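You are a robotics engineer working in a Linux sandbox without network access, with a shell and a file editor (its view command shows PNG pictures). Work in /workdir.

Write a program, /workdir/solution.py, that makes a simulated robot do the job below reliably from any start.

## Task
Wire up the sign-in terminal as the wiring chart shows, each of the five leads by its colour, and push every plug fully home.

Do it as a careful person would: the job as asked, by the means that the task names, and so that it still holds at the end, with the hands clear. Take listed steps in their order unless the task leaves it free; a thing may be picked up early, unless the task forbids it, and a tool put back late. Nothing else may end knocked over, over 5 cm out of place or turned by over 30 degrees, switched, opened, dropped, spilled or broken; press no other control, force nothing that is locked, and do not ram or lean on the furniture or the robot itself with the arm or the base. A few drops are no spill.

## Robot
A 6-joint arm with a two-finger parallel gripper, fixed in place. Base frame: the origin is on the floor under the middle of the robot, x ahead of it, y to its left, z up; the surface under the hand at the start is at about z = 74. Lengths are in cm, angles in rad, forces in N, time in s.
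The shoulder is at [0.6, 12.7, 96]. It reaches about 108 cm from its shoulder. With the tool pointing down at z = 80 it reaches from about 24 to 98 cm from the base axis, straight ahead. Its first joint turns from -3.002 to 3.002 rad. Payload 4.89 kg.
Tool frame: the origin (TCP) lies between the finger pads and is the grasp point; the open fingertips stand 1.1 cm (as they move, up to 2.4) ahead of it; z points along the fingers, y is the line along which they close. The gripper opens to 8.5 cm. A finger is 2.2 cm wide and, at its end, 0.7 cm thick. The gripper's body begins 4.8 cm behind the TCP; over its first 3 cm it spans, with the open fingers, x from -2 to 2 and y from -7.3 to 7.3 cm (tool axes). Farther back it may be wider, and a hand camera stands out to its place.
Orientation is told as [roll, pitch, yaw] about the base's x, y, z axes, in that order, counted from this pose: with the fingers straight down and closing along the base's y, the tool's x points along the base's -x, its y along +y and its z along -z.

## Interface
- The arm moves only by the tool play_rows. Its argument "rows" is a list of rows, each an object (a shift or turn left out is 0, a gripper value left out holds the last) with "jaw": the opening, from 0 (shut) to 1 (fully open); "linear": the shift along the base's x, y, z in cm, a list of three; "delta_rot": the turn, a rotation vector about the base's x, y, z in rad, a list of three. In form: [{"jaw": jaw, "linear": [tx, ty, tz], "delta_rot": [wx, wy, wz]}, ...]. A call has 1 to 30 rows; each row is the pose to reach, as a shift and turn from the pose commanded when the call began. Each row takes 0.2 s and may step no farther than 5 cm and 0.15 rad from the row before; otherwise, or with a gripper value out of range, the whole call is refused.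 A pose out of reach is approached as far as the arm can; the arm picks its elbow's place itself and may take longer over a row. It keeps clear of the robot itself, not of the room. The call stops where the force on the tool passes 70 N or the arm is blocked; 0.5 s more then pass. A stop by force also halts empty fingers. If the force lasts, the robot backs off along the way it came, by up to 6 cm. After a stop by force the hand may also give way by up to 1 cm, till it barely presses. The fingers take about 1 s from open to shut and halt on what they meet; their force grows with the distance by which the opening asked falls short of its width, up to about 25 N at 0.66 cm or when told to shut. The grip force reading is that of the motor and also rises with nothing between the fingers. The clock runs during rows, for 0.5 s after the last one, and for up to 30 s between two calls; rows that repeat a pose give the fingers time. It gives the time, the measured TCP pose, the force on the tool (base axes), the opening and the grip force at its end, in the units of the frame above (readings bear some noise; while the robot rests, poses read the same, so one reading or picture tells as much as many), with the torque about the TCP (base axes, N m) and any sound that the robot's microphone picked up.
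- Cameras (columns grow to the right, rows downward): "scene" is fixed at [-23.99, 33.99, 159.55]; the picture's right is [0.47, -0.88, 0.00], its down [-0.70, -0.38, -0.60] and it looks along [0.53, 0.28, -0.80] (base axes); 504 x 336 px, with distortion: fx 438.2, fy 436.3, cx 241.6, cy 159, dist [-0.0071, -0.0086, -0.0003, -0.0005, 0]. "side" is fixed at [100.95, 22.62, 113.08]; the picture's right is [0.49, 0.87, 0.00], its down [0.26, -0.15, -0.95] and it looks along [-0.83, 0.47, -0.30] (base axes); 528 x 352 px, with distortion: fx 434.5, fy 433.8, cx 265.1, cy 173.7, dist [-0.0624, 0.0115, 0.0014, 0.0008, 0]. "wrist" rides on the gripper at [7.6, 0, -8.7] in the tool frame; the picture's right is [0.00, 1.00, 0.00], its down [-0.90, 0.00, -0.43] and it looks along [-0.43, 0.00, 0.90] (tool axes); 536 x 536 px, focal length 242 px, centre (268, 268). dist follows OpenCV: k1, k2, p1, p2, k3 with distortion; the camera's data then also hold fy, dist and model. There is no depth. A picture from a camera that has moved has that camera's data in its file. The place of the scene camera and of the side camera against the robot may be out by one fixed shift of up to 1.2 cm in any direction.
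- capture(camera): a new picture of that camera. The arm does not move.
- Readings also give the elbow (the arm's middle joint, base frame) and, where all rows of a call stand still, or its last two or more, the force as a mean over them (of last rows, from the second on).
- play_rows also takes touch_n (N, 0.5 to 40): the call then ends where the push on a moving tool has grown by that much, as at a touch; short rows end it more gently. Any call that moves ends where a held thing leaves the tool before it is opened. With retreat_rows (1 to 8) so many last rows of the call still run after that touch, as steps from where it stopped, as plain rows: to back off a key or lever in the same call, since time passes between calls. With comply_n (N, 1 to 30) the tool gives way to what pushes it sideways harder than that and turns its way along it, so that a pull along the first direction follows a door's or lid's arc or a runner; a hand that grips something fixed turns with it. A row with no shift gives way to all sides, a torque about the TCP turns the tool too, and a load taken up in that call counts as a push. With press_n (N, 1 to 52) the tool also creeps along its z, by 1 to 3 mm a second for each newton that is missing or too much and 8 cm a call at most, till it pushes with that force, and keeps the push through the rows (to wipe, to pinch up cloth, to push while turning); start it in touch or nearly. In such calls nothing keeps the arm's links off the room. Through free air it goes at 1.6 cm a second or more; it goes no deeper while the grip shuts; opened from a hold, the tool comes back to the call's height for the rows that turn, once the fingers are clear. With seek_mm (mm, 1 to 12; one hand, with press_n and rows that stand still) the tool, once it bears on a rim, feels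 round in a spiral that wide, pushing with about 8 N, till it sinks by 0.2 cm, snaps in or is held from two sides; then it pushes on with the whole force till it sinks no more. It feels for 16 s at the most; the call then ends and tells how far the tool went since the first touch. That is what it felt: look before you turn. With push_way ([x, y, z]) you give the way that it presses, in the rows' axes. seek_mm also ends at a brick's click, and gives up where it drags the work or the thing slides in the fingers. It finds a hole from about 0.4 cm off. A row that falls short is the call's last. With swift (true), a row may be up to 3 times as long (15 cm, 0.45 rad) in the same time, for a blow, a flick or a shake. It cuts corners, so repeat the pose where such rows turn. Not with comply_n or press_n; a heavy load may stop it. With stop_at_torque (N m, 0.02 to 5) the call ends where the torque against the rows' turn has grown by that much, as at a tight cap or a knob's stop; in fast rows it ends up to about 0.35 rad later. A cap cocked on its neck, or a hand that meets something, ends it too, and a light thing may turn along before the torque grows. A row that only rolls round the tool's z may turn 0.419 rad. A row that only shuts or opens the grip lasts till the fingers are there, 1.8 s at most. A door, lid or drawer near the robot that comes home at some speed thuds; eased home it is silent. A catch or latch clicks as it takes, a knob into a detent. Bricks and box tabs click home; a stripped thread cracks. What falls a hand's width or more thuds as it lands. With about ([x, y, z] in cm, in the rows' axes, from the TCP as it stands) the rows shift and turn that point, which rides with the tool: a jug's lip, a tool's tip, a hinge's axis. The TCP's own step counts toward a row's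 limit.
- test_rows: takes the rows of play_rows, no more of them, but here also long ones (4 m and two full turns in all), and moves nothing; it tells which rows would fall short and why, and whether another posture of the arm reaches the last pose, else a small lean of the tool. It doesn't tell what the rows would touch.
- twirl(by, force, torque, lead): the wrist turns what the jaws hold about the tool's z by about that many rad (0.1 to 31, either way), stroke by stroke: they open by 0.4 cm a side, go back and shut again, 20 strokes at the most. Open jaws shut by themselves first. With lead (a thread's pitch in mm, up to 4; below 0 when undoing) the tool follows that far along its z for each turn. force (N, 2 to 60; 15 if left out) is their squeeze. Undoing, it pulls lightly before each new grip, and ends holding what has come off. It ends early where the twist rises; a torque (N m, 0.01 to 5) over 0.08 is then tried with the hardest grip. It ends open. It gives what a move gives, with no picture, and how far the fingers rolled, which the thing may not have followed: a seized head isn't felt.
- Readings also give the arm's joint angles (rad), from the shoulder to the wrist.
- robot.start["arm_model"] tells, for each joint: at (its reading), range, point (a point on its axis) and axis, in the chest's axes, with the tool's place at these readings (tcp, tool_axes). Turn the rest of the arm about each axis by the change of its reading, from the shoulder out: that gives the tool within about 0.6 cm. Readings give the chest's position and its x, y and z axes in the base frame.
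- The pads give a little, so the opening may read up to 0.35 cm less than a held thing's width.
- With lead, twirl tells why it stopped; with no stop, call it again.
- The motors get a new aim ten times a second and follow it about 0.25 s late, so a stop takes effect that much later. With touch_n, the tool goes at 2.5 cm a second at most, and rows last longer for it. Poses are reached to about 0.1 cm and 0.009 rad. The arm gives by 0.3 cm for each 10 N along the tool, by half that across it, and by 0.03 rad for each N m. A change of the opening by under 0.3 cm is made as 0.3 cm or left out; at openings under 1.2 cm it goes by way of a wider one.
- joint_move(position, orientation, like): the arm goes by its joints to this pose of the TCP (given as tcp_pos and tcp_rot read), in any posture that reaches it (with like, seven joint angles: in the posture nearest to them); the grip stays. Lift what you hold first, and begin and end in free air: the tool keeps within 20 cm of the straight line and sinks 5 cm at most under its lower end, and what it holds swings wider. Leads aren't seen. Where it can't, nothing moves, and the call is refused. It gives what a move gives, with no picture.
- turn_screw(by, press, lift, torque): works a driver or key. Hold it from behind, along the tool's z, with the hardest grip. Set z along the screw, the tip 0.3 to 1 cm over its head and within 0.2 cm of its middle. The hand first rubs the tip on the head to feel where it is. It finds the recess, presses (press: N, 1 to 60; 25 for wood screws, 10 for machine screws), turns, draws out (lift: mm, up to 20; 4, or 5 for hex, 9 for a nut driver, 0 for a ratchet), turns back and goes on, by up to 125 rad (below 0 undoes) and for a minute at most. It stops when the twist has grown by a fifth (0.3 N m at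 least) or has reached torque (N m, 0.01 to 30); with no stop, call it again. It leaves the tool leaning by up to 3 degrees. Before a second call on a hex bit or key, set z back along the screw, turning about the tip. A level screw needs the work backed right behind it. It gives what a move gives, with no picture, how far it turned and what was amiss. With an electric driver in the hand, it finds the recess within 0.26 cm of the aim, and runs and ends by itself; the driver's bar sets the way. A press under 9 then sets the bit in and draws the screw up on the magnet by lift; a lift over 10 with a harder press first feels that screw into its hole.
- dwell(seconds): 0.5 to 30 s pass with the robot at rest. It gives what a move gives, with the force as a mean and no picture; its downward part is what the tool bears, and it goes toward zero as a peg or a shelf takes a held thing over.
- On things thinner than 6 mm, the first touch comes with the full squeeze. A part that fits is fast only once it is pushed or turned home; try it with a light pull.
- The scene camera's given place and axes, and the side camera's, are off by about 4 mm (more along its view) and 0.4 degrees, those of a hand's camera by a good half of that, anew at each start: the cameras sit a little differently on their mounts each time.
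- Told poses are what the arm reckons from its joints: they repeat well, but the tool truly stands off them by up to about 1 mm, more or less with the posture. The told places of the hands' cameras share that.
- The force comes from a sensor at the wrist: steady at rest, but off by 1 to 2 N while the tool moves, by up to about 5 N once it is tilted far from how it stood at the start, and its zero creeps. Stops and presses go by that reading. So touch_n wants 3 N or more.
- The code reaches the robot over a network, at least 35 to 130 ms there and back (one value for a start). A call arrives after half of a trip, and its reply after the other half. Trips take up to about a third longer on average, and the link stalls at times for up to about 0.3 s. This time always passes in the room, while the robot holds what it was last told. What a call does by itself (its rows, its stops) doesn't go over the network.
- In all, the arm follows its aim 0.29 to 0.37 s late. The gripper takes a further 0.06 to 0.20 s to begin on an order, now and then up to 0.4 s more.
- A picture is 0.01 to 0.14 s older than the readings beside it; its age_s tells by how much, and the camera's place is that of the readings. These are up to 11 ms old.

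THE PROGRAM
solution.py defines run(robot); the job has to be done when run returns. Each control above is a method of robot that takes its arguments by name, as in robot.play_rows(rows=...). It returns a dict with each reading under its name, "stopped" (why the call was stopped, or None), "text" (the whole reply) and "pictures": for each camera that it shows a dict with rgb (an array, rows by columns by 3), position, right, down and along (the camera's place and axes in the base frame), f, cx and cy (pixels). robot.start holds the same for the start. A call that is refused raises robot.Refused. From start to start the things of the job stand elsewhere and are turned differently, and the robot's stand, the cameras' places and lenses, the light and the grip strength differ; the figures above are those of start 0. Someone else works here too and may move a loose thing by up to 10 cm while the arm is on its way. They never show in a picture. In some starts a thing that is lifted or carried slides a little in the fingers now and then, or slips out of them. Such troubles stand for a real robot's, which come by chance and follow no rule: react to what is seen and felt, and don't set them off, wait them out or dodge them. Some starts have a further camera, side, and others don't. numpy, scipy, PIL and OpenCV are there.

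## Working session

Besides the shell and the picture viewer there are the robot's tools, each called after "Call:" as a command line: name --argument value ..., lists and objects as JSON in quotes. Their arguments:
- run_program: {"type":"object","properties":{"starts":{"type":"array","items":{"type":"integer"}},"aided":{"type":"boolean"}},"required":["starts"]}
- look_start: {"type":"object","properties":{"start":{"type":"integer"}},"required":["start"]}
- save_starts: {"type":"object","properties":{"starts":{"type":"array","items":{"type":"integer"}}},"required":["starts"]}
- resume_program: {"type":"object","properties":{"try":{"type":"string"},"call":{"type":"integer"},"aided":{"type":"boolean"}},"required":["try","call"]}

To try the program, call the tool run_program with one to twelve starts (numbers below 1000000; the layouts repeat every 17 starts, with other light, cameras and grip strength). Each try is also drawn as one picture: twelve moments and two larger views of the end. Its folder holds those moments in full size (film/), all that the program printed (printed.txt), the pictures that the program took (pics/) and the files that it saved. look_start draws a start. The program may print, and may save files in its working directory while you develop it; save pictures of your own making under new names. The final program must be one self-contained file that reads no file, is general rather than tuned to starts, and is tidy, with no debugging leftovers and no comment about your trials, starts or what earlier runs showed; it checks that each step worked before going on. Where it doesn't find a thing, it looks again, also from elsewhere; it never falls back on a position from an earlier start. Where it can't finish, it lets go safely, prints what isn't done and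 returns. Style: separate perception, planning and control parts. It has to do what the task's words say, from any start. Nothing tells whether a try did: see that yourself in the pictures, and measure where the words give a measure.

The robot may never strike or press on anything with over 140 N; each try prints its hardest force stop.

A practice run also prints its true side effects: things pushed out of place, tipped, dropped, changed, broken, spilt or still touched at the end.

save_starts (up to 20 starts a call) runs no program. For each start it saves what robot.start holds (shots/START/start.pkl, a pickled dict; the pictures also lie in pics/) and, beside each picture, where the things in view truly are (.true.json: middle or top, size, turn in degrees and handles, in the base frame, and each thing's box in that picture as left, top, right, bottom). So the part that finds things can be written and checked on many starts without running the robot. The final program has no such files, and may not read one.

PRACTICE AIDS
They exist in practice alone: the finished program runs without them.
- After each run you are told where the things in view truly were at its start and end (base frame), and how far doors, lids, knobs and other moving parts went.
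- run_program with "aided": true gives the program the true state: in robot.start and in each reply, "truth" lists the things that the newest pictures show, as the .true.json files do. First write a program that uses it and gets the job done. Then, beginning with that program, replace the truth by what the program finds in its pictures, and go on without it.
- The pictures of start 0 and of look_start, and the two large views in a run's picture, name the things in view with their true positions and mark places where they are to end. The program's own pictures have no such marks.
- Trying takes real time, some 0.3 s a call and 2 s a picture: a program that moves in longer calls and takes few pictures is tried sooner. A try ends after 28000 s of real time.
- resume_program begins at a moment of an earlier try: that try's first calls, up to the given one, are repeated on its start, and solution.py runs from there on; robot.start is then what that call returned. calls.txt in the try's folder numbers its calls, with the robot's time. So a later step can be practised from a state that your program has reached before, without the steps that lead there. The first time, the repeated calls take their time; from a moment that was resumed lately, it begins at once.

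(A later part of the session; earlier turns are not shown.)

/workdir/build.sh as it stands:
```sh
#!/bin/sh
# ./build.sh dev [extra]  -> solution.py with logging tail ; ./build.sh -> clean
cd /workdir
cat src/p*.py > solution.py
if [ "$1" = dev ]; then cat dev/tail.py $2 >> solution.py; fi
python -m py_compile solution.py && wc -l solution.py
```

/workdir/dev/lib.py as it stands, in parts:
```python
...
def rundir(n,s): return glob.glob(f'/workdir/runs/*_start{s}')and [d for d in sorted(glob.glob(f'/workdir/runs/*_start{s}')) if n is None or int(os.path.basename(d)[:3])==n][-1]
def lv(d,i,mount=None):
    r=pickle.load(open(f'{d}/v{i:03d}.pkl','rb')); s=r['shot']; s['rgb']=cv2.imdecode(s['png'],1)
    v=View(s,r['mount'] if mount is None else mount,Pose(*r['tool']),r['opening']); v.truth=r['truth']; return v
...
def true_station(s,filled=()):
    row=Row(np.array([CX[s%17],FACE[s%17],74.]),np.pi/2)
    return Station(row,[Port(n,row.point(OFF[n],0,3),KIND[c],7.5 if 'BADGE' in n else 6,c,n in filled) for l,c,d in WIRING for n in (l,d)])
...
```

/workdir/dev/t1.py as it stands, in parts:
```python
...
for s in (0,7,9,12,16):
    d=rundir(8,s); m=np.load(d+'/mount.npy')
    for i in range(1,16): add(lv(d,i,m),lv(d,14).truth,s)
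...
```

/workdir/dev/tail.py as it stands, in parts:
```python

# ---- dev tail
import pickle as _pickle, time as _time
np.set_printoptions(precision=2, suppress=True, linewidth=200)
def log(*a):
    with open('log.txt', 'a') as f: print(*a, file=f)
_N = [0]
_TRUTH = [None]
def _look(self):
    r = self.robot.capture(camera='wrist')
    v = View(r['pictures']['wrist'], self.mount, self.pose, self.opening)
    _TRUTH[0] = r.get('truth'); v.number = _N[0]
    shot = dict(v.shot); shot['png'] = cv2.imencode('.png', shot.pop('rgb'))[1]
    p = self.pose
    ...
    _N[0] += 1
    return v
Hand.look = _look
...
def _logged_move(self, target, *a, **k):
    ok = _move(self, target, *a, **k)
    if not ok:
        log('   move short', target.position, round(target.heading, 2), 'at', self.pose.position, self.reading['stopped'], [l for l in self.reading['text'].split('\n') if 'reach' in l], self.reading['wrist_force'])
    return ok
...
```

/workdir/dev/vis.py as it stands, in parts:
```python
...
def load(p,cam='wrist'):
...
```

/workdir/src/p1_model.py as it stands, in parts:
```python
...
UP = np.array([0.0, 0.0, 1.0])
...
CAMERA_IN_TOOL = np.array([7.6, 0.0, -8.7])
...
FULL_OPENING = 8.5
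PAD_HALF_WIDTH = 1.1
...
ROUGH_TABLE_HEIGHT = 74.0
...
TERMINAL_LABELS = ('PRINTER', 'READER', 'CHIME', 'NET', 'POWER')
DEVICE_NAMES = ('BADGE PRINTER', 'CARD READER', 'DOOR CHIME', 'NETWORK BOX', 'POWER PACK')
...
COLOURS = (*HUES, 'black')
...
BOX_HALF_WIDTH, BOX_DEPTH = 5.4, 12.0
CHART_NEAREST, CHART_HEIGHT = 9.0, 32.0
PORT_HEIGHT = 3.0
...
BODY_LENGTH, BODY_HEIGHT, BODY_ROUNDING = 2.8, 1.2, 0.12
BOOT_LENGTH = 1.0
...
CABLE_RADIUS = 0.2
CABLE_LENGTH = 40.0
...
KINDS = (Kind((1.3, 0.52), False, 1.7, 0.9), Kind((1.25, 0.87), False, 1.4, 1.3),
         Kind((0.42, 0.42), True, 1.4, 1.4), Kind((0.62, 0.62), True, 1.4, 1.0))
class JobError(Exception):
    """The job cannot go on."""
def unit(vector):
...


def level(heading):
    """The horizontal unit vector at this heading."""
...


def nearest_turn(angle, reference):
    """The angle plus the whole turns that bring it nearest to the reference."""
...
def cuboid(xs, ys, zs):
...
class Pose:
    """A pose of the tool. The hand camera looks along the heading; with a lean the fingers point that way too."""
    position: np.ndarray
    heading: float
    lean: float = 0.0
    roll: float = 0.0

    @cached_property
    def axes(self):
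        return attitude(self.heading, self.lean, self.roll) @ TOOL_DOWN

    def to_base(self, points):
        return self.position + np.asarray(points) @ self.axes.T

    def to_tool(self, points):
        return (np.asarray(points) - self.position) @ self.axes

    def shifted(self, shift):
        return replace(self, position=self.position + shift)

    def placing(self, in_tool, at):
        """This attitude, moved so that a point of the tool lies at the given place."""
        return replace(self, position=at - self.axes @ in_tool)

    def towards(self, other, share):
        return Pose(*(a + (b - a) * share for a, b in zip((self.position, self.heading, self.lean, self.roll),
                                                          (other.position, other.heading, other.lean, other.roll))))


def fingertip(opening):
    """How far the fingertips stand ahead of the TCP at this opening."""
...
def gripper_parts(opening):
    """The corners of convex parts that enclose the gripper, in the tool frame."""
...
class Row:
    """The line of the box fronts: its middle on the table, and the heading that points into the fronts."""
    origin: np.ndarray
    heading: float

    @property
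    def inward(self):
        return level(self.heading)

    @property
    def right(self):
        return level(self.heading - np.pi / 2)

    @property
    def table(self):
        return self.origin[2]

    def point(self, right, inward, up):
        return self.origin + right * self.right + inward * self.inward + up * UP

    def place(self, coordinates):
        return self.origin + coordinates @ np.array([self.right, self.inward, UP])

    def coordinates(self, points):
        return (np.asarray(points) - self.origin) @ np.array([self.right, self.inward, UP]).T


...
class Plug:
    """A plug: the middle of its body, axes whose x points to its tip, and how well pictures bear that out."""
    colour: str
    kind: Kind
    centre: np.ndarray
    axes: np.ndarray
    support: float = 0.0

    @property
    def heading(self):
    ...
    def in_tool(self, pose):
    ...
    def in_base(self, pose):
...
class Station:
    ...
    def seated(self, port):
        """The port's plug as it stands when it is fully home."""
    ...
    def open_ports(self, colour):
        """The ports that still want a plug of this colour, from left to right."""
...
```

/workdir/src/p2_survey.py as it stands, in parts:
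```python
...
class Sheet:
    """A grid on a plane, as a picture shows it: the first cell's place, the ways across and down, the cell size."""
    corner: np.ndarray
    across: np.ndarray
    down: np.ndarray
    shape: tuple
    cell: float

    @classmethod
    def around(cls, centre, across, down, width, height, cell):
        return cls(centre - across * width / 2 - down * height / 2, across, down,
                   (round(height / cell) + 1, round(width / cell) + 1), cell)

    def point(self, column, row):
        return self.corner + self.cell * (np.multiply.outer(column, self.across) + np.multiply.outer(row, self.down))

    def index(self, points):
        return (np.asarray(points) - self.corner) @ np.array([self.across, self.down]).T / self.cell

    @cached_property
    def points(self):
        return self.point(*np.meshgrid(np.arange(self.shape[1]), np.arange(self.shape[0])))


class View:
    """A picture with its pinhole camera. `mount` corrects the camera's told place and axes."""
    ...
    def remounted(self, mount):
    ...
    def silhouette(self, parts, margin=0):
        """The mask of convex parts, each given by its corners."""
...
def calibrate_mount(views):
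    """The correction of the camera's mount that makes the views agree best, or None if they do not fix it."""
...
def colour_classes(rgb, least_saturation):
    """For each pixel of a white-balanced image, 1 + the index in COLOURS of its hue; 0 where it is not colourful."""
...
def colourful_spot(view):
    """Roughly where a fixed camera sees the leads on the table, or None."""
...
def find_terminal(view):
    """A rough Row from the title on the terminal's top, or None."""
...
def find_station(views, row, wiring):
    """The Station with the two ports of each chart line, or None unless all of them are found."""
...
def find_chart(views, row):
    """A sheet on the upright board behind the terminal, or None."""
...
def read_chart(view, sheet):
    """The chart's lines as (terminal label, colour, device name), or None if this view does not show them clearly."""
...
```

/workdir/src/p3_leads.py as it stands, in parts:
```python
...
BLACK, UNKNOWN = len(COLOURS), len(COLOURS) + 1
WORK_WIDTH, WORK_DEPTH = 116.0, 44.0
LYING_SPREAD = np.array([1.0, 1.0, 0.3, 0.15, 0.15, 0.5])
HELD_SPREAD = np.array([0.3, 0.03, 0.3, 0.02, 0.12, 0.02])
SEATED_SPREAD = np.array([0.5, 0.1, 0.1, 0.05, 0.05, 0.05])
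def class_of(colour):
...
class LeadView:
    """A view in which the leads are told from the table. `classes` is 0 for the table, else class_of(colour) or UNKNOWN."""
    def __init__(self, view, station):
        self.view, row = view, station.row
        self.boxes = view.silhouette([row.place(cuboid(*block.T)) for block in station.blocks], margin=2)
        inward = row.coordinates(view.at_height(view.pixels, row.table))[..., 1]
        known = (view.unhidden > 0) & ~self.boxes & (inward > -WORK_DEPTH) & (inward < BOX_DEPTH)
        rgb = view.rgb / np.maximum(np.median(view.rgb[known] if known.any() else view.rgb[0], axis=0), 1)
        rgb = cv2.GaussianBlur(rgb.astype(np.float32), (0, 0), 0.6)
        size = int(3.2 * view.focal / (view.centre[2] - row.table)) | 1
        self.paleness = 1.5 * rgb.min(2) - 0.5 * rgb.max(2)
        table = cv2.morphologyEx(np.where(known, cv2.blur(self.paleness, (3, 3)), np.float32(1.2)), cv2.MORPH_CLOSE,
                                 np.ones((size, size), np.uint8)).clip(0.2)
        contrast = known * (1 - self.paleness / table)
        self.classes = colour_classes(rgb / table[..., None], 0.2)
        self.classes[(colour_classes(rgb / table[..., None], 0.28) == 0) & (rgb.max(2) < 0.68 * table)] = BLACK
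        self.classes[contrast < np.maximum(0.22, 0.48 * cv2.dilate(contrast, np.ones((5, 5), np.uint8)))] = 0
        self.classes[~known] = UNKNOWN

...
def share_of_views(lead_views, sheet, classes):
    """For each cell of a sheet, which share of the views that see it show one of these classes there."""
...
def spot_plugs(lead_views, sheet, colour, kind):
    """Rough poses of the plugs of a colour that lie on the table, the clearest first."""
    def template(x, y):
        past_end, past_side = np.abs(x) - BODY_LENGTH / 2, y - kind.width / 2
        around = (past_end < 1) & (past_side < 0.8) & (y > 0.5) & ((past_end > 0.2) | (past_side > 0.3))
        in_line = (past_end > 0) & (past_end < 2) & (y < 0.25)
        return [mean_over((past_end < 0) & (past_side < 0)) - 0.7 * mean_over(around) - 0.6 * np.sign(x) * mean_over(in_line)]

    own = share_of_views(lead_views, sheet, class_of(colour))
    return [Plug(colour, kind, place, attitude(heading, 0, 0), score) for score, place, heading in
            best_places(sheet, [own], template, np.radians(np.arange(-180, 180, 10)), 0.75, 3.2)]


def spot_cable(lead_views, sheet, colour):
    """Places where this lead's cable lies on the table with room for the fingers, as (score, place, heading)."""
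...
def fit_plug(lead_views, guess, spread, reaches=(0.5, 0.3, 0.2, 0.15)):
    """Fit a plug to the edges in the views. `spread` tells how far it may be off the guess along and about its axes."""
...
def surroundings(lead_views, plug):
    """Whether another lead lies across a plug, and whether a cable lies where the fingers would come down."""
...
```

View /workdir/v/a.png

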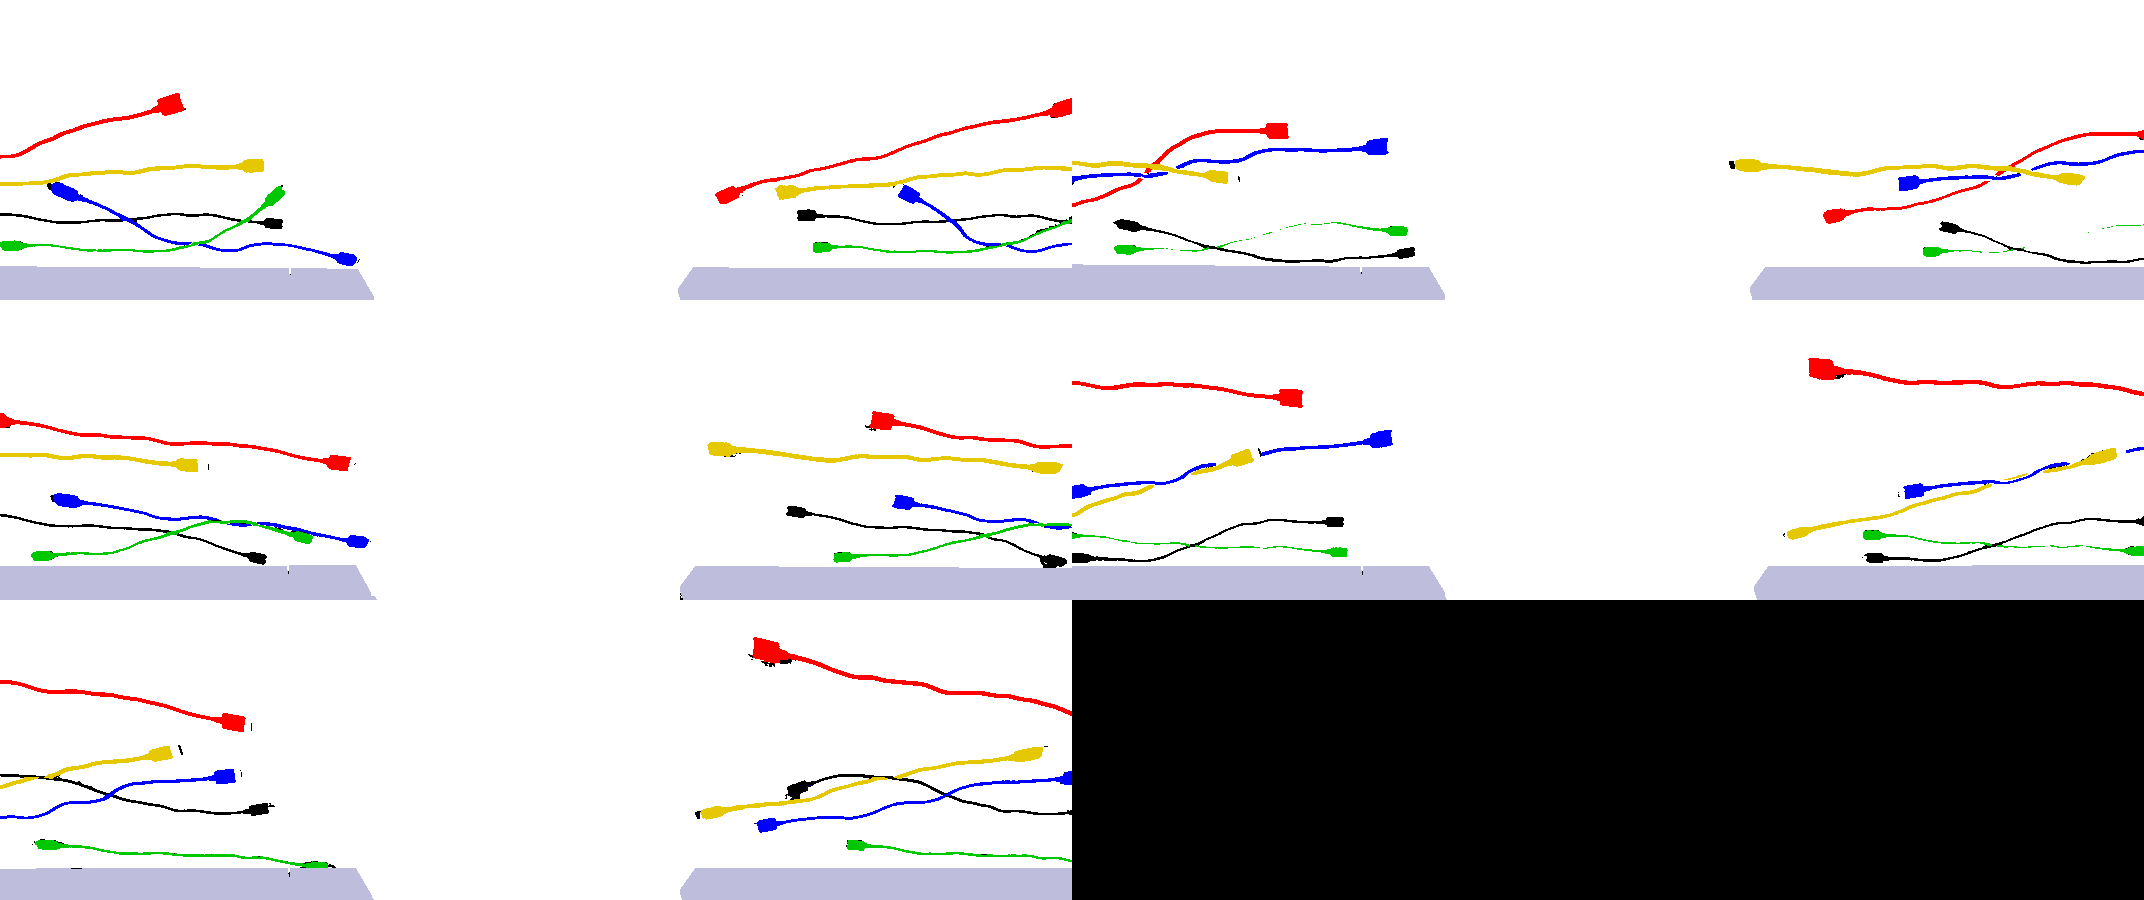

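```bash
cd /workdir && python - <<'E'
s=open('/workdir/src/p3_leads.py').read()
s=s.replace("colour_classes(rgb / table[..., None], 0.2)","colour_classes(rgb / table[..., None], 0.16)").replace("0.75, 3.2)]","0.83, 3.2)]")
s=s.replace('''        self.boxes = view.silhouette([row.place(cuboid(*block.T)) for block in station.blocks], margin=2)
''','''        self.boxes, plugs_home = (view.silhouette([row.place(cuboid(*block.T)) for block in blocks], margin=2)
                                  for blocks in (station.boxes, station.plugs_home))
''').replace("self.classes[~known] = UNKNOWN","self.classes[~known | plugs_home] = UNKNOWN")
s+='''

class Overview:
    """What lies on the table: the loose plugs of each colour and the room between the leads."""

    def __init__(self, lead_views, station):
        row = station.row
        self.lead_views = lead_views
        self.sheet = Sheet.around(row.point(0, 2 - WORK_DEPTH / 2, BODY_HEIGHT / 2), row.right, -row.inward,
                                  WORK_WIDTH, WORK_DEPTH + 4, 0.15)
        self.plugs = []
        for colour in COLOURS:
            ports = station.open_ports(colour)
            for plug in spot_plugs(lead_views, self.sheet, colour, ports[0].kind)[:len(ports)] if ports else []:
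                self.plugs.append(fit_plug(lead_views, plug, LYING_SPREAD / 2))

    def lead_points(self, colour):
        return self.sheet.points[share_of_views(self.lead_views, self.sheet, class_of(colour)) > 0.6]

    def room(self, colour, points):
        """How far the points are from the leads of other colours."""
        others = [class_of(other) for other in COLOURS if other != colour]
        free = share_of_views(self.lead_views, self.sheet, others) < 0.4
        distance = cv2.distanceTransform(free.astype(np.uint8), cv2.DIST_L2, 3) * self.sheet.cell
        return map_coordinates(distance, np.moveaxis(self.sheet.index(points), -1, 0)[::-1], order=1)
'''
open('/workdir/src/p3_leads.py','w').write(s)
s=open('/workdir/src/p1_model.py').read()
a=s.index("    @property\n    def blocks")
s=s[:a]+'''    @cached_property
    def boxes(self):
        """Blocks that enclose the boxes, each as its lowest and highest row coordinates."""
        return [np.array([(right - BOX_HALF_WIDTH, 0, 0), (right + BOX_HALF_WIDTH, BOX_DEPTH, port.box_height)])
                for port in self.ports for right in self.row.coordinates(port.position)[:1]]

    @property
    def plugs_home(self):
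        """Blocks that enclose the plugs in the ports."""
        return [self.row.coordinates(port.position) + np.array([(-port.kind.width, -2 * (BODY_LENGTH + BOOT_LENGTH), -BODY_HEIGHT),
                                                                (port.kind.width, 0, BODY_HEIGHT)]) / 2
                for port in self.ports if port.filled]

    def clearance(self, points):
        """The least distance of the points from those blocks and from the room that the chart may take."""
        points = self.row.coordinates(points)
        chart = np.array([(-100, CHART_NEAREST, 0), (100, 100, CHART_HEIGHT)])
        return min(np.maximum(low - points, points - high).max(1).min()
                   for low, high in (*self.boxes, *self.plugs_home, chart))
'''
s=s.replace('''    def shifted(self, shift):''','''    @classmethod
    def of(cls, reading):
        """The measured pose. The first and the last joint tell which turn of the heading it is."""
        roll, pitch, yaw = reading['tcp_rot']
        joints = reading['joint angles']
        return cls(np.array(reading['tcp_pos']), nearest_turn(yaw, joints[0] - joints[-1]), -pitch, roll)

    def shifted(self, shift):''')
open('/workdir/src/p1_model.py','w').write(s)
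E
cat > src/p4_plan.py <<'E'

# ======================================================================================================================
# Planning
# ======================================================================================================================

class Arm:
    """The arm's kinematics, to tell which poses it reaches."""
    JOINT_MARGIN = 0.15

    def __init__(self, start):
        model, chest = start['arm_model'], np.array(start['chest axes'])
        turning = np.any(model['axis'], axis=1)
        self.points = start['chest position'] + np.array(model['point'])[turning] @ chest
        self.axes = unit(np.array(model['axis'])[turning] @ chest)
        self.play = (np.array(model['range']).T - model['at']).T[turning]
        self.start = Pose.of(start)

    def azimuth(self, position):
        return np.arctan2(*(position - self.points[0])[1::-1])

    def turned_to(self, position, heading, lean=0.0, roll=0.0):
        """A pose with that turn of the heading which lies in the range of the wrist."""
        return Pose(position, nearest_turn(heading, self.azimuth(position) - 0.2), lean, roll)

    def forward(self, changes):
        """The tool's position and axes and the Jacobian, with the joints turned by so much from the start."""
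        rotation, shift, points, axes = np.eye(3), np.zeros(3), [], []
        for point, axis, turn in zip(self.points, self.axes, Rotation.from_rotvec(self.axes * changes[:, None]).as_matrix()):
            points.append(rotation @ point + shift)
            axes.append(rotation @ axis)
            rotation, shift = rotation @ turn, shift + rotation @ (point - turn @ point)
        position = rotation @ self.start.position + shift
        return position, rotation @ self.start.axes, np.hstack([np.cross(axes, position - points), axes]).T

    def reaches(self, pose):
        swing = self.azimuth(pose.position) - self.azimuth(self.start.position)
        changes = np.array([swing, 0, 0, 0, 0, swing - pose.heading + self.start.heading])
        for _ in range(25):
            position, axes, jacobian = self.forward(changes)
            error = np.concatenate([pose.position - position, Rotation.from_matrix(pose.axes @ axes.T).as_rotvec()])
            if np.abs(error).max() < 0.003:
                return np.all((changes > self.play[:, 0] + self.JOINT_MARGIN) & (changes < self.play[:, 1] - self.JOINT_MARGIN))
            step = np.linalg.lstsq(jacobian, error, rcond=1e-5)[0]
            changes += step / max(1, np.abs(step).max() / 0.4)
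        return False

    def within_reach(self, pose):
        """The pose, drawn in toward the base if the arm does not reach that far."""
        poses = (pose.shifted(-distance * level(self.azimuth(pose.position))) for distance in range(0, 24, 2))
        return next((pose for pose in poses if self.reaches(pose)), pose)


@lru_cache(None)
def gripper_cloud(opening):
    """Points all over the gripper and its camera, in the tool frame."""
    camera = CAMERA_IN_TOOL + cuboid((-2.5, 2.5), (-3, 3), (-3, 1.5))
    return np.concatenate([np.linspace(first, second, 7) for part in (*gripper_parts(opening), camera)
                           for first, second in itertools.combinations(part, 2)])


@dataclass(frozen=True)
class Grip:
    """Where the fingers shut, and how far they are open when they come down."""
    pose: Pose
    opening: float


@dataclass(frozen=True)
class Task:
    """A port and the loose plug for it (None if it is not in sight), which may have to be drawn into the open first."""
    port: Port
    plug: Plug
    draw_first: bool


class Planner:
    """Chooses what to do next, and the poses for it."""
    LOW_GRIP, HIGH_GRIP = 0.12, 0.45
    PAD_SETBACK = 0.35

    def __init__(self, arm, station):
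        self.arm, self.station, self.row = arm, station, station.row
        self.random = np.random.default_rng(0)

    def is_clear(self, pose, opening, plugs=()):
        """Whether the gripper can come straight down to this pose."""
        cloud = pose.to_base(gripper_cloud(round(opening, 1)))
        return (all(self.station.clearance(cloud + lift * UP) > 0.15 for lift in (0, 1, 2, 3))
                and all(plug.clearance(cloud) > 0.1 for plug in plugs)
                and self.arm.reaches(pose) and self.arm.reaches(pose.shifted(6 * UP)))

    def above_table(self, pose, opening, height):
        """The pose, raised until no fingertip is lower than this over the table while the fingers shut."""
        lowest = min(pose.to_base(np.vstack(gripper_parts(width)))[:, 2].min() for width in (opening, 1.0))
        return pose.shifted(max(self.row.table + height - lowest, 0) * UP)

    def pose_for(self, held, front):
        """The pose that has the held plug level, pointing into the boxes, with the front of its body at a place."""
        lean = np.arctan2(held.axes[2, 0], -held.axes[0, 0])
        return self.arm.turned_to(front, self.row.heading, lean).placing(held.front, front)

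    def home_pose(self, held, port):
        """The pose in which the held plug is fully home, or None if the gripper does not get there."""
        pose = self.pose_for(held, self.station.seated(port).front)
        cloud = pose.to_base(gripper_cloud(round(port.kind.width + 0.8, 1)))
        points = self.row.coordinates(cloud)
        is_free = all(np.maximum(low - points, points - high).max(1).min() > 0.05 for low, high in self.station.boxes)
        return pose if is_free and pose.lean < 0.75 and self.arm.reaches(pose) else None

    def grip_at(self, plug, lean, gap, height):
        opening = plug.kind.width + 2 * gap
        pad_end = plug.place([-self.PAD_SETBACK, 0, self.LOW_GRIP - BODY_HEIGHT / 2 + PAD_HALF_WIDTH * np.sin(lean)])
        pose = self.arm.turned_to(pad_end, plug.heading, lean + plug.rise).placing(fingertip(plug.kind.width) * UP, pad_end)
        return Grip(self.above_table(pose, opening, height), opening)

    def plug_grip(self, plug, port, lead_views, others):
        """A grip with which the plug can be taken and put into the port, or None."""
        covered, cable_beside = surroundings(lead_views, plug)
        if covered or abs(plug.rise) > 0.4:
            return None
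        for lean, gap in itertools.product((0.22, 0.3, 0.42) if cable_beside else (0.33, 0.45, 0.22), (0.6, 0.35)):
            grip = self.grip_at(plug, lean, gap, self.HIGH_GRIP if cable_beside else self.LOW_GRIP)
            if self.is_clear(grip.pose, grip.opening, others) and self.home_pose(squared(plug.in_tool(grip.pose)), port):
                return grip
        return None

    def next_task(self, overview, setbacks):
        """Finish a lead that is begun; else take the lead nearest the boxes, before other leads hang over it."""
        options = []
        for colour in COLOURS:
            ports = self.station.open_ports(colour)
            plugs = sorted((plug for plug in overview.plugs if plug.colour == colour), key=lambda plug: plug.centre @ self.row.right)
            if not ports:
                continue
            depths = [-self.row.coordinates(plug.centre)[1] for plug in plugs]
            cost = 5 * setbacks[colour] + (0.5 * np.mean(depths or [20]) if len(ports) == 2 else -10)
            if len(plugs) < len(ports):
                options.append((cost + 10, Task(ports[0], None, True)))
                ports = ports[::-1] if plugs and plugs[0].axes[:, 0] @ self.row.right > 0 else ports
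            for plug, port, depth in zip(plugs, ports, depths):
                others = [other for other in overview.plugs if other is not plug]
                if setbacks[colour] % 3 == 2 or not self.plug_grip(plug, port, overview.lead_views, others):
                    options.append((cost + (-2 if depth < 5.5 else 3), Task(port, plug, True)))
                else:
                    stretch = sum(np.linalg.norm(other.centre - port.position) for other in plugs if other is not plug)
                    options.append((cost - 0.02 * stretch, Task(port, plug, False)))
        return min(options, key=lambda option: option[0])[1]

    def lead_end(self, overview, colour):
        """The best guess at where a plug is that is not in sight: the part of its lead farthest from the other end."""
        points = overview.lead_points(colour)
        known = ([plug.centre for plug in overview.plugs if plug.colour == colour]
                 + [port.position for port in self.station.ports if port.colour == colour and port.filled] + [self.row.origin])
        return points[np.linalg.norm(points - known[0], axis=1).argmax()] if len(points) else None

    def cable_grip(self, place, heading, end, others):
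        """A grip on a cable that lies along this heading, facing the lead's end if it can; or None."""
        heading += np.pi * (level(heading) @ (end - place) < 0)
        for turn, tilt, lean in itertools.product((0, np.pi), (0, 0.15), (0, 0.15)):
            roll = tilt * np.sign(level(heading + turn + np.pi / 2) @ self.row.inward)
            pose = self.arm.turned_to(place, heading + turn, lean, roll).placing(fingertip(1.0) * UP, place - UP)
            pose = self.above_table(pose.placing(fingertip(1.0) * UP, place - UP), 1.0, 0.0)
            if self.is_clear(pose, 1.6, others):
                return Grip(pose, 1.6)
        return None

    def draw(self, spots, end, colour, overview):
        """How to draw a lead's end into the open by the cable: the grip and the pose to let go at; or None."""
        spots = [spot for spot in spots if np.linalg.norm(spot[1] - end) > 4]
        if not spots:
            return None
        shifts = np.array([distance * level(heading) for distance in (7, 11, 16, 22) for heading in np.arange(24) * np.pi / 12])
        places = np.array([place for _, place, _ in spots])[:, None]
        lengths = np.linalg.norm(places - end, axis=-1, keepdims=True)
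        trailing, goals = end + 0 * shifts, places + shifts
        for share in np.linspace(0, 1, 16):
            rope = trailing - places - share * shifts
            trailing = trailing - unit(rope) * np.maximum(np.linalg.norm(rope, axis=-1, keepdims=True) - lengths, 0)
        depth, goal_depth = -self.row.coordinates(trailing)[..., 1], -self.row.coordinates(goals)[..., 1]
        costs = (np.maximum(10 - depth, 0) + 0.3 * np.maximum(depth - 24, 0) - np.minimum(overview.room(colour, trailing), 3.5)
                 + 5 * np.maximum(0.1 - unit(trailing - goals) @ self.row.inward, 0)
                 + np.maximum(6 - np.linalg.norm(trailing - end, axis=-1), 0)
                 + 0.15 * lengths[..., 0] + 0.04 * np.linalg.norm(shifts, axis=1) + self.random.uniform(0, 0.4, depth.shape))
        allowed = (goal_depth > 8) & (goal_depth < 32) & (np.abs(self.row.coordinates(goals)[..., 0]) < 42)
        for port in self.station.ports:
            if port.colour == colour and port.filled:
                slack = np.maximum(CABLE_LENGTH - 1.15 * lengths[..., 0], np.linalg.norm(places - port.position, axis=-1))
                allowed &= np.linalg.norm(goals - port.position, axis=-1) < slack
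        costs[~allowed] = np.inf
        for index in costs.min(1).argsort():
            grip = self.cable_grip(*spots[index][1:], end, overview.plugs)
            for choice in costs[index].argsort()[:10] if grip else []:
                before, after = end - places[index, 0], trailing[index, choice] - goals[index, choice]
                turn = np.clip(np.arctan2(np.cross(before, after)[2], before @ after), -1.2, 1.2)
                goal = replace(grip.pose.shifted(shifts[choice]), heading=grip.pose.heading + turn)
                if allowed[index, choice] and self.is_clear(goal, grip.opening):
                    return grip, goal
        return None

    def resting_pose(self, held, port, overview):
        """A pose that lays the held plug down in an open place in front of its port."""
        right = self.row.coordinates(port.position)[0]
        places = self.row.place(cuboid(right - np.sign(right) * np.arange(0, 10), np.arange(-20, -9), (BODY_HEIGHT / 2 + 0.1,)))
        place = places[np.minimum(overview.room(port.colour, places), 3).argmax()]
        return self.above_table(self.pose_for(held, place + BODY_LENGTH / 2 * self.row.inward), 3.0, self.LOW_GRIP)


def squared(held):
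    """A plug in the tool frame, as the pads centre it and square it up."""
    forward = unit(held.axes[:, 0] * [1, 0, 1])
    return replace(held, centre=held.centre * [1, 0, 1], axes=np.array([forward, (0, 1, 0), np.cross(forward, (0, 1, 0))]).T)
E
cat > src/p5_control.py <<'E'

# ======================================================================================================================
# Control
# ======================================================================================================================

class Hand:
    """The gripper with its camera. Every move starts from the measured pose, so that errors do not add up."""
    ROWS_PER_CALL = 20

    def __init__(self, robot):
        self.robot, self.reading = robot, robot.start
        self.mount = np.zeros(6)

    @property
    def pose(self):
        return Pose.of(self.reading)

    @property
    def opening(self):
        return self.reading['gripper_width']

    def move(self, target, step=4.0, turn=0.13, opening=None, **options):
        """Go straight to a pose, by at most `step` and `turn` a row. Tells whether the tool got there."""
        start = self.pose
        swing = np.linalg.norm([target.heading - start.heading, target.lean - start.lean, target.roll - start.roll])
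        count = int(max(np.linalg.norm(target.position - start.position) / step, swing / turn)) + 1
        poses = [start.towards(target, min(number / count, 1)) for number in range(1, count + 2)]
        jaw = {} if opening is None else {'jaw': opening / FULL_OPENING}
        for chunk in np.array_split(poses, len(poses) // self.ROWS_PER_CALL + 1):
            base = self.pose
            rows = [{'linear': (pose.position - base.position).tolist(),
                     'delta_rot': Rotation.from_matrix(pose.axes @ base.axes.T).as_rotvec().tolist(), **jaw}
                    for pose in chunk]
            self.reading = self.robot.play_rows(rows=rows, **options)
            if self.reading['stopped'] or np.linalg.norm(self.pose.position - chunk[-1].position) > 0.7:
                return False
        return abs(self.pose.heading - target.heading) < 0.05

    def shift(self, shift, **options):
        return self.move(self.pose.shifted(shift), **options)

    def feel_towards(self, target, force=4.0):
        """Go slowly to a pose. Tells whether the tool got there without touching anything."""
        return self.move(target, step=0.4, touch_n=force)

    def set_opening(self, opening):
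        self.reading = self.robot.play_rows(rows=[{'jaw': opening / FULL_OPENING}] * 3)

    def holds(self, width):
        return abs(self.opening - width) < 0.15

    def press(self, direction, force):
        """Feel for the socket and push. Tells whether the plug was heard to snap in."""
        self.reading = self.robot.play_rows(rows=[{}] * 5, press_n=force, seek_mm=4, push_way=direction.tolist())
        return self.heard_snap

    @property
    def heard_snap(self):
        return any(line.startswith('heard') and 'snap' in line for line in self.reading['text'].splitlines())

    def look(self):
        return View(self.robot.capture(camera='wrist')['pictures']['wrist'], self.mount, self.pose, self.opening)
E
cat > src/p6_job.py <<'E'

# ======================================================================================================================
# The job
# ======================================================================================================================

# Viewpoints: the camera's row coordinates, then the tool's heading off the row's, its lean and its roll.
CHART_VIEWPOINTS = ((5, -15, 24, 0.0, 1.0, 0.0), (-7, -16, 22, -0.1, 1.05, 0.0))
STATION_VIEWPOINTS = ((-22, -16, 27, 0.3, 0.45, 0.0), (-36, -16, 26, -0.1, 0.45, 0.2), (-34, -17, 14, -0.3, 0.6, 0.0),
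                      (-20, -17, 14, 0.35, 0.6, -0.25), (-7, -17, 13, -0.3, 0.65, 0.25), (7, -17, 13, 0.3, 0.65, -0.25),
                      (20, -17, 14, -0.35, 0.6, 0.25), (33, -17, 14, 0.2, 0.6, 0.0), (31, -17, 25, -0.1, 0.45, 0.0),
                      (17, -14, 27, -0.3, 0.3, 0.3), (0, -10, 38, 0.0, -0.15, 0.0))
TABLE_VIEWPOINTS = ((21, -22, 36, 0.0, 0.05, 0.0), (-21, -22, 36, 0.0, 0.05, 0.0))
CLOSE_OFFSETS = ((-7, -10), (7, -10), (0, 0))


class Job:
    """Leads the hand through the work, and checks each step before the next."""
    MOST_TASKS = 60
    SEARCH_HEIGHT, TRAVEL_HEIGHT, CARRY_HEIGHT = 38.0, 11.5, 5.0

    def __init__(self, robot):
        self.robot, self.hand, self.arm = robot, Hand(robot), Arm(robot.start)
        self.row = self.station = self.planner = self.overview = None
        self.setbacks = dict.fromkeys(COLOURS, 0)

    def do(self):
        self.find_row()
        self.survey()
        for _ in range(self.MOST_TASKS):
            if all(port.filled for port in self.station.ports) and self.inspect():
                return
            self.overview = Overview([self.look_at_leads(viewpoint) for viewpoint in TABLE_VIEWPOINTS], self.station)
            task = self.planner.next_task(self.overview, self.setbacks)
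            if task.draw_first:
                worked = self.draw_out(task.port.colour, task.plug)
            else:
                worked = self.connect(task.plug, task.port)
            if task.port.filled:
                self.setbacks[task.port.colour] = 0
            elif not worked or self.setbacks[task.port.colour] % 3 == 2:
                self.setbacks[task.port.colour] += 1
        raise JobError('too many attempts')

    # Looking

    def travel(self, pose, opening=None):
        """Go to a pose by a way that is clear of the boxes and the leads."""
        def raised(low):
            return low.shifted(max(self.row.table + self.TRAVEL_HEIGHT - low.position[2], 0) * UP)

        if raised(self.hand.pose).position[2] > self.hand.pose.position[2] + 1:
            self.hand.move(raised(self.hand.pose), step=3)
        there = self.hand.move(raised(pose), opening=opening)
        return there and (raised(pose).position[2] < pose.position[2] + 0.1 or self.hand.move(pose, step=2))

    def look_from(self, viewpoint):
        *coordinates, turn, lean, roll = viewpoint
        place = self.row.point(*coordinates)
        pose = self.arm.turned_to(place, self.row.heading + turn, lean, roll).placing(CAMERA_IN_TOOL, place)
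        self.travel(self.arm.within_reach(pose))
        return self.hand.look()

    def look_at_leads(self, viewpoint):
        return LeadView(self.look_from(viewpoint), self.station)

    def look_closely(self, place):
        right, inward, _ = self.row.coordinates(place)
        return [self.look_at_leads((right + across, min(inward + ahead, -3), 21, 0, 0.15, 0)) for across, ahead in CLOSE_OFFSETS]

    def find_row(self):
        """Find the terminal from above: over the leads as the fixed camera shows them, then all round."""
        height = ROUGH_TABLE_HEIGHT + self.SEARCH_HEIGHT
        spot = colourful_spot(View(self.robot.start['pictures']['scene']))
        places = [60 * level(azimuth) for azimuth in (0.9, 1.6, 0.2, -0.6, -1.4)]
        self.hand.shift(max(height - self.hand.pose.position[2], 0) * UP, opening=FULL_OPENING)
        for place, turn in itertools.product(([] if spot is None else [spot]) + places, (0, 0.7, -0.7)):
            place = np.array([*place[:2], height])
            self.hand.move(self.arm.within_reach(self.arm.turned_to(place, self.arm.azimuth(place) + turn, 0.3)))
            self.row = find_terminal(self.hand.look())
            if self.row:
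                return
        raise JobError('the terminal is not in sight')

    def survey(self):
        """Calibrate the camera, read the chart and measure the ports; look again from elsewhere while something is missing."""
        self.travel(self.arm.turned_to(self.row.point(0, -10, self.SEARCH_HEIGHT), self.row.heading, 0.3))
        chart_views, views, wiring = [], [], None
        for offset in ((0, 0, 0), (4, -2, 1), (-4, 1, 2), (8, -4, 0)):
            def look_from_all(viewpoints):
                return [self.look_from(np.add(viewpoint, (*offset, 0, 0, 0))) for viewpoint in viewpoints]

            chart_views = chart_views if wiring else look_from_all(CHART_VIEWPOINTS)
            views += look_from_all(STATION_VIEWPOINTS)
            mount = calibrate_mount(chart_views + views[-len(STATION_VIEWPOINTS):])
            if mount is None:
                continue
            self.hand.mount = mount
            chart_views, views = ([view.remounted(mount) for view in group] for group in (chart_views, views))
            wiring = wiring or read_wiring(chart_views, self.row)
            self.station = wiring and find_station(chart_views + views, self.row, wiring)
            if self.station:
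                self.row, self.planner = self.station.row, Planner(self.arm, self.station)
                return
        raise JobError('not all ports were found' if wiring else 'the chart could not be read')

    def inspect(self):
        """Look at every port from above; push home a plug that stands out. Tells whether all were right."""
        ports, all_right = sorted(self.station.ports, key=lambda port: port.position @ self.row.right), True
        for pair in zip(ports[::2], ports[1::2]):
            right = np.mean([self.row.coordinates(port.position)[0] for port in pair])
            lead_view = self.look_at_leads((right, -3, 21, 0, 0.15, 0))
            for port in pair:
                plug = fit_plug([lead_view], self.station.seated(port), SEATED_SPREAD)
                gap = (self.station.seated(port).centre - plug.centre) @ self.row.inward
                if plug.support < 0.6 or gap > 0.2:
                    all_right = False
        return True

    # Handling

    def grasp(self, grip):
        """Come down on a grip from just above it and shut the fingers. Tells whether they came low enough."""
        self.hand.move(grip.pose.shifted(1.5 * UP), step=2)
        self.hand.feel_towards(grip.pose)
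        if self.hand.pose.position[2] > grip.pose.position[2] + 0.4:
            return False
        self.hand.set_opening(0)
        return True

    def let_go(self):
        self.hand.set_opening(min(max(self.hand.opening + 0.9, 1.6), FULL_OPENING))
        self.hand.shift(5 * UP, step=1.5)

    def take(self, rough, port):
        """Pick a plug up. Gives it in the tool frame, or None."""
        lead_views = self.look_closely(rough.centre)
        sheet = Sheet.around(rough.centre, self.row.right, -self.row.inward, 12, 12, 0.1)
        plugs = spot_plugs(lead_views, sheet, rough.colour, rough.kind)
        if not plugs:
            return None
        plug = fit_plug(lead_views, min(plugs, key=lambda plug: np.linalg.norm(plug.centre - rough.centre)), LYING_SPREAD)
        others = [other for other in self.overview.plugs if other is not rough]
        grip = plug.support > 0.6 and self.planner.plug_grip(plug, port, lead_views, others)
        if not grip:
            self.draw_out(plug.colour, plug)
            return None
        if not self.travel(grip.pose.shifted(6 * UP), grip.opening):
            return None
        last_look = fit_plug([LeadView(self.hand.look(), self.station)], plug, LYING_SPREAD / 10, reaches=(0.3, 0.2))
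        if last_look.support < 0.5 or np.linalg.norm(last_look.centre - plug.centre) > 0.25 or not self.grasp(grip):
            return None
        if not self.hand.holds(plug.kind.width):
            self.let_go()
            return None
        return squared(plug.in_tool(self.hand.pose))

    def connect(self, rough, port):
        """Take a plug and push it home in its port; lay it down again if that fails. Tells whether it is home."""
        held = self.take(rough, port)
        if held is None:
            return False
        self.hand.shift(self.CARRY_HEIGHT * UP, step=1.5)
        stand_off = port.position - 9 * self.row.inward + (self.CARRY_HEIGHT - PORT_HEIGHT) * UP
        for force in (26, 30, 34):
            if not (self.hand.move(self.planner.pose_for(held, stand_off), step=2, turn=0.1) and self.hand.holds(held.kind.width)):
                break
            held = self.measure_held(held)
            home = self.planner.home_pose(held, port)
            if held.support < 0.5 or home is None:
                break
            port.filled = self.insert(home, held, force)
            if port.filled:
                self.let_go()
                return True
        self.lay_down(held, port)
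        return False

    def measure_held(self, held):
        """How the plug sits in the fingers now."""
        lead_view = LeadView(self.hand.look(), self.station)
        return squared(fit_plug([lead_view], held.in_base(self.hand.pose), HELD_SPREAD).in_tool(self.hand.pose))

    def insert(self, home, held, force):
        """Push the held plug into the port. Tells whether it is home; if not, the plug is drawn back."""
        inward = self.row.inward
        in_front = home.shifted(-(held.kind.tip + 0.8) * inward)
        if not (self.hand.move(in_front.shifted(-inward), step=1.5) and self.hand.move(in_front, step=0.5)):
            return False
        self.hand.feel_towards(home)
        if self.hand.holds(held.kind.width) and self.hand.press(inward, force):
            return True
        self.hand.shift(-3 * inward, step=0.5)
        return False

    def lay_down(self, held, port):
        if self.hand.opening > 0.2:
            pose = self.planner.resting_pose(held, port, self.overview)
            self.hand.move(pose.shifted(2.5 * UP), step=2, turn=0.1)
            self.hand.feel_towards(pose)
        self.let_go()

    def draw_out(self, colour, plug):
        """Draw a plug into the open by its cable. Tells whether the cable was moved."""
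        end = plug.centre if plug else self.planner.lead_end(self.overview, colour)
        if end is None:
            return False
        sheet = replace(self.overview.sheet, corner=self.overview.sheet.corner - (BODY_HEIGHT / 2 - CABLE_RADIUS) * UP)
        plan = self.planner.draw(spot_cable(self.overview.lead_views, sheet, colour), end, colour, self.overview)
        right, inward, _ = self.row.coordinates(plan[0].pose.position if plan else end)
        sheet = Sheet.around(self.row.point(right, inward, CABLE_RADIUS), self.row.right, -self.row.inward, 20, 16, 0.08)
        plan = self.planner.draw(spot_cable(self.look_closely(sheet.points.mean((0, 1))), sheet, colour), end, colour, self.overview)
        if plan is None:
            return False
        grip, goal = plan
        if not (self.travel(grip.pose.shifted(6 * UP), grip.opening) and self.grasp(grip)):
            return False
        moved = (self.hand.holds(2 * CABLE_RADIUS) and self.hand.shift(1.5 * UP, step=1)
                 and self.hand.move(goal.shifted(1.5 * UP), step=1, turn=0.1, touch_n=6))
        self.hand.feel_towards(replace(self.hand.pose, position=np.array([*self.hand.pose.position[:2], goal.position[2] + 0.4])))
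        self.let_go()
        return moved

    def withdraw(self):
        """Leave the hand empty and clear of everything."""
        if self.row:
            self.look_from((0, -25, 30, 0, 0.3, 0))


def run(robot):
    job = Job(robot)
    try:
        job.do()
    except (JobError, robot.Refused) as error:
        ports = [port.name for port in job.station.ports if not port.filled] if job.station else ['all']
        print(f'Not done ({error}). Ports without their plug: {", ".join(ports)}')
    job.withdraw()
E
python - <<'E'
s=open('/workdir/src/p2_survey.py').read()
s=s.rstrip('\n')+'''


def read_wiring(views, row):
    """The chart's lines from the first view that shows them clearly, or None."""
    sheet = find_chart(views, row)
    return sheet and next(filter(None, (read_chart(view, sheet) for view in views)), None)
'''
open('/workdir/src/p2_survey.py','w').write(s)
E
cat >> dev/tail.py <<'E'
_KIND = dict(blue=KINDS[0], red=KINDS[0], yellow=KINDS[1], green=KINDS[2], black=KINDS[3])
_JOB = [None]
def _true(p):
    best = None
    for t in _TRUTH[0] or []:
        if t['name'] == p.colour + ' plug':
            h = np.radians(t['yaw'] + 90); c = np.array(t['centre']) + level(h) * (BOOT_LENGTH - _KIND[p.colour].tip) / 2
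            if best is None or np.linalg.norm(c - p.centre) < best[0]: best = (np.linalg.norm(c - p.centre), c, h, t)
    if best is None: return ''
    return 'err %s h%.0f tilt %s size %s' % ((p.centre - best[1]) @ p.axes, np.degrees(nearest_turn(p.heading - best[2], 0)), best[3].get('tilt'), best[3]['size'])
def _desc(p):
    if p is None: return 'None'
    return '%s %s h%.0f r%.0f roll%.0f s%.2f' % (p.colour, _JOB[0].row.coordinates(p.centre).round(1), np.degrees(p.heading), np.degrees(p.rise), np.degrees(np.arcsin(p.axes[2, 1])), p.support)
def _held(h):
    return 'None' if h is None else 'x%.2f z%.2f lean%.1f s%.2f' % (h.centre[0], h.centre[2], np.degrees(np.arctan2(h.axes[2, 0], -h.axes[0, 0])), h.support)
def _wrap(owner, name, after=None, before=None):
    f = getattr(owner, name) if owner else globals()[name]
    def g(*a, **k):
        if before: before(*a, **k)
        r = f(*a, **k)
        if after: after(r, *a, **k)
        return r
    if owner: setattr(owner, name, g)
    else: globals()[name] = g
def _t(): return 't%.0f v%d' % (_JOB[0].hand.reading['time_s'], _N[0])
_wrap(Job, '__init__', lambda r, s, robot: _JOB.__setitem__(0, s))
_wrap(None, 'calibrate_mount', lambda r, v: log('mount', None if r is None else list(r.round(4))))
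_wrap(None, 'read_wiring', lambda r, *a: log('wiring', r and ' '.join(c for _, c, _ in sorted(r, key=lambda l: TERMINAL_LABELS.index(l[0]))), r and all(TERMINAL_LABELS.index(a) == DEVICE_NAMES.index(b) for a, _, b in r)))
def _st(r, *a):
    log('station', r and (r.row.origin, round(np.degrees(r.row.heading), 2), [(round(float(r.row.coordinates(p.position)[0]), 2), KINDS.index(p.kind), round(float(p.box_height), 1)) for p in r.ports]))
    if r: _pickle.dump((r.row.origin, r.row.heading, [(p.name, p.position, KINDS.index(p.kind), p.box_height, p.colour) for p in r.ports]), open('station.pkl', 'wb'))
_wrap(None, 'find_station', _st)
_wrap(Planner, 'next_task', lambda r, s, o, sb: log('TASK', _t(), r.port.name, 'DRAW' if r.draw_first else 'connect', _desc(r.plug), 'seen', len(o.plugs), 'of', sum(not p.filled for p in s.station.ports), 'setbacks', sum(sb.values())))
_IN = [None]
def _fit(r, lvs, guess, spread, **k):
    if len(lvs) == 3: log('  close', _desc(r), _true(r), 'cov/beside', [int(x) for x in surroundings(lvs, r)])
    elif k: log('  last', ((r.centre - guess.centre) @ guess.axes), 's%.2f' % r.support)
    elif spread is SEATED_SPREAD: log('  inspect', r.colour, (r.centre - guess.centre) @ guess.axes, 's%.2f' % r.support, _true(r))
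    elif spread is HELD_SPREAD: log('  inhand', _true(r))
_wrap(None, 'fit_plug', _fit)
_wrap(Job, 'grasp', lambda r, s, g: log('  grasp', r, 'lean%.2f roll%.2f open%.1f' % (g.pose.lean, g.pose.roll, g.opening), 'off', s.hand.pose.position - g.pose.position, 'w', s.hand.opening, s.hand.reading['finger_force'], 'F', s.hand.reading['wrist_force']))
_wrap(Job, 'take', lambda r, *a: log('  take', _held(r)))
_wrap(Job, 'measure_held', lambda r, s, h: log('  held', _t(), _held(r), 'w', s.hand.opening, 'F', s.hand.reading['wrist_force']))
_wrap(Job, 'insert', lambda r, s, home, *a: log('  insert', r), lambda s, home, *a: _IN.__setitem__(0, home))
def _rel(h): return _JOB[0].row.coordinates(h.pose.position) - _JOB[0].row.coordinates(_IN[0].position)
_wrap(Hand, 'press', lambda r, h, d, f: log('  press', r, _rel(h), 'F', h.reading['wrist_force'], [l for l in h.reading['text'].split('\n') if l.startswith(('heard', 'the tool', 'stopped', 'seek'))]), lambda h, d, f: log('  touch', _rel(h)))
_wrap(Planner, 'draw', lambda r, s, spots, end, c, o: log('  drawplan', len(spots), 'end', s.row.coordinates(end).round(1), r and (s.row.coordinates(r[0].pose.position).round(1), round(r[0].pose.heading, 2), s.row.coordinates(r[1].position).round(1), round(r[1].heading, 2))))
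_wrap(Job, 'draw_out', lambda r, *a: log('  draw_out', r))
_wrap(Job, 'lay_down', lambda r, *a: log('  lay_down'))
_wrap(Job, 'withdraw', lambda r, s: log('END', _t(), [p.name for p in s.station.ports if not p.filled] if s.station else None))
E
sed -i "s/    if not ok:$/    if not ok and not ('touch_n' in k and k['touch_n'] < 5):/" dev/tail.py
./build.sh dev
cat > dev/t5.py <<'E'
from lib import *
for s in (0,7,9,12,16):
    st0=pickle.load(open(f'/workdir/shots/{s}/start.pkl','rb')); arm=Arm(st0)
    d=rundir(8,s); m=np.load(d+'/mount.npy'); st=true_station(s); row=st.row
    print([ (int(arm.reaches(lv(d,i).tool))) for i in range(16)])
    t=time.time()
    L=[LeadView(lv(d,i,m),st) for i in (13,15)]; o=Overview(L,st); P=Planner(arm,st)
    task=P.next_task(o,dict.fromkeys(COLOURS,0)); print(s,task.port.name,task.draw_first,row.coordinates(task.plug.centre),time.time()-t)
    for p in o.plugs:
        g=[P.plug_grip(p,q,L,[x for x in o.plugs if x is not p]) for q in st.open_ports(p.colour)]
        if not all(g): print('   ',p.colour,row.coordinates(p.centre),[x and round(x.pose.lean,2) for x in g])
    if task.draw_first:
        sheet = replace(o.sheet, corner=o.sheet.corner - .4 * UP); sp=spot_cable(L,sheet,task.port.colour); t=time.time()
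        r=P.draw(sp,task.plug.centre,task.port.colour,o); print(len(sp),r and (row.coordinates(r[0].pose.position),r[0].pose.heading,r[0].pose.roll,row.coordinates(r[1].position),r[1].heading),time.time()-t)
E
cd dev; python t5.py
```

```text
1411 solution.py
[1, 1, 1, 1, 1, 1, 1, 1, 1, 1, 1, 1, 1, 1, 1, 1]
0 BADGE PRINTER True [-34.79  -2.72   0.55] 5.206448078155518
    green [19.32 -4.69  0.59] [None, None]
    blue [-34.79  -2.72   0.55] [None, None]
20 (array([-28.75,  -4.53,   2.76]), np.float64(2.9670597283903604), np.float64(-0.15), array([-32.9 , -19.98,   2.76]), np.float64(1.7670597283903604)) 0.10128378868103027
[1, 1, 1, 1, 1, 1, 1, 1, 1, 1, 0, 1, 1, 1, 1, 1]
7 DOOR CHIME True [12.83 -3.81  0.58] 5.022229909896851
    green [12.83 -3.81  0.58] [None, None]
    black [-32.7   -3.46   0.51] [None, None]
20 (array([ 8.45, -4.17,  2.63]), np.float64(0.0), np.float64(0.15), array([ -2.86, -15.48,   2.63]), np.float64(0.7566376987394505)) 0.058826446533203125
[1, 1, 1, 1, 1, 1, 1, 1, 1, 1, 0, 1, 1, 1, 1, 1]
9 DOOR CHIME True [15.69 -2.86  0.66] 5.340477466583252
    green [15.69 -2.86  0.66] [None, None]
    blue [-36.5   -5.27   0.54] [None, None]
    black [ 23.28 -10.43   0.55] [np.float64(0.32), None]
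    black [-20.17  -2.34   0.52] [None, None]
17 (array([ 2.38, -4.12,  2.76]), np.float64(0.3490658503988655), np.float64(0.15), array([ -8.62, -23.17,   2.76]), np.float64(1.119998078954275)) 0.1809244155883789
[1, 1, 1, 1, 1, 1, 1, 1, 1, 1, 1, 1, 1, 1, 1, 1]
12 CHIME True [-21.34  -3.64   0.63] 4.359929084777832
    green [-21.34  -3.64   0.63] [None, None]
    black [22.46 -2.4   0.64] [None, None]
23 (array([-16.36,  -4.16,   2.63]), np.float64(2.9670597283903604), np.float64(-0.15), array([-16.36, -20.16,   2.63]), np.float64(1.7670597283903604)) 0.05727839469909668
[1, 1, 1, 1, 1, 1, 1, 1, 1, 1, 0, 1, 1, 1, 1, 1]
16 CHIME True [-30.51  -1.15   0.61] 5.452051162719727
    green [-30.51  -1.15   0.61] [None, None]
25 (array([-3.4 , -3.87,  2.63]), np.float64(3.141592653589793), np.float64(-0.15), array([ 12.16, -19.43,   2.63]), np.float64(2.770616280033886)) 0.5688319206237793
```

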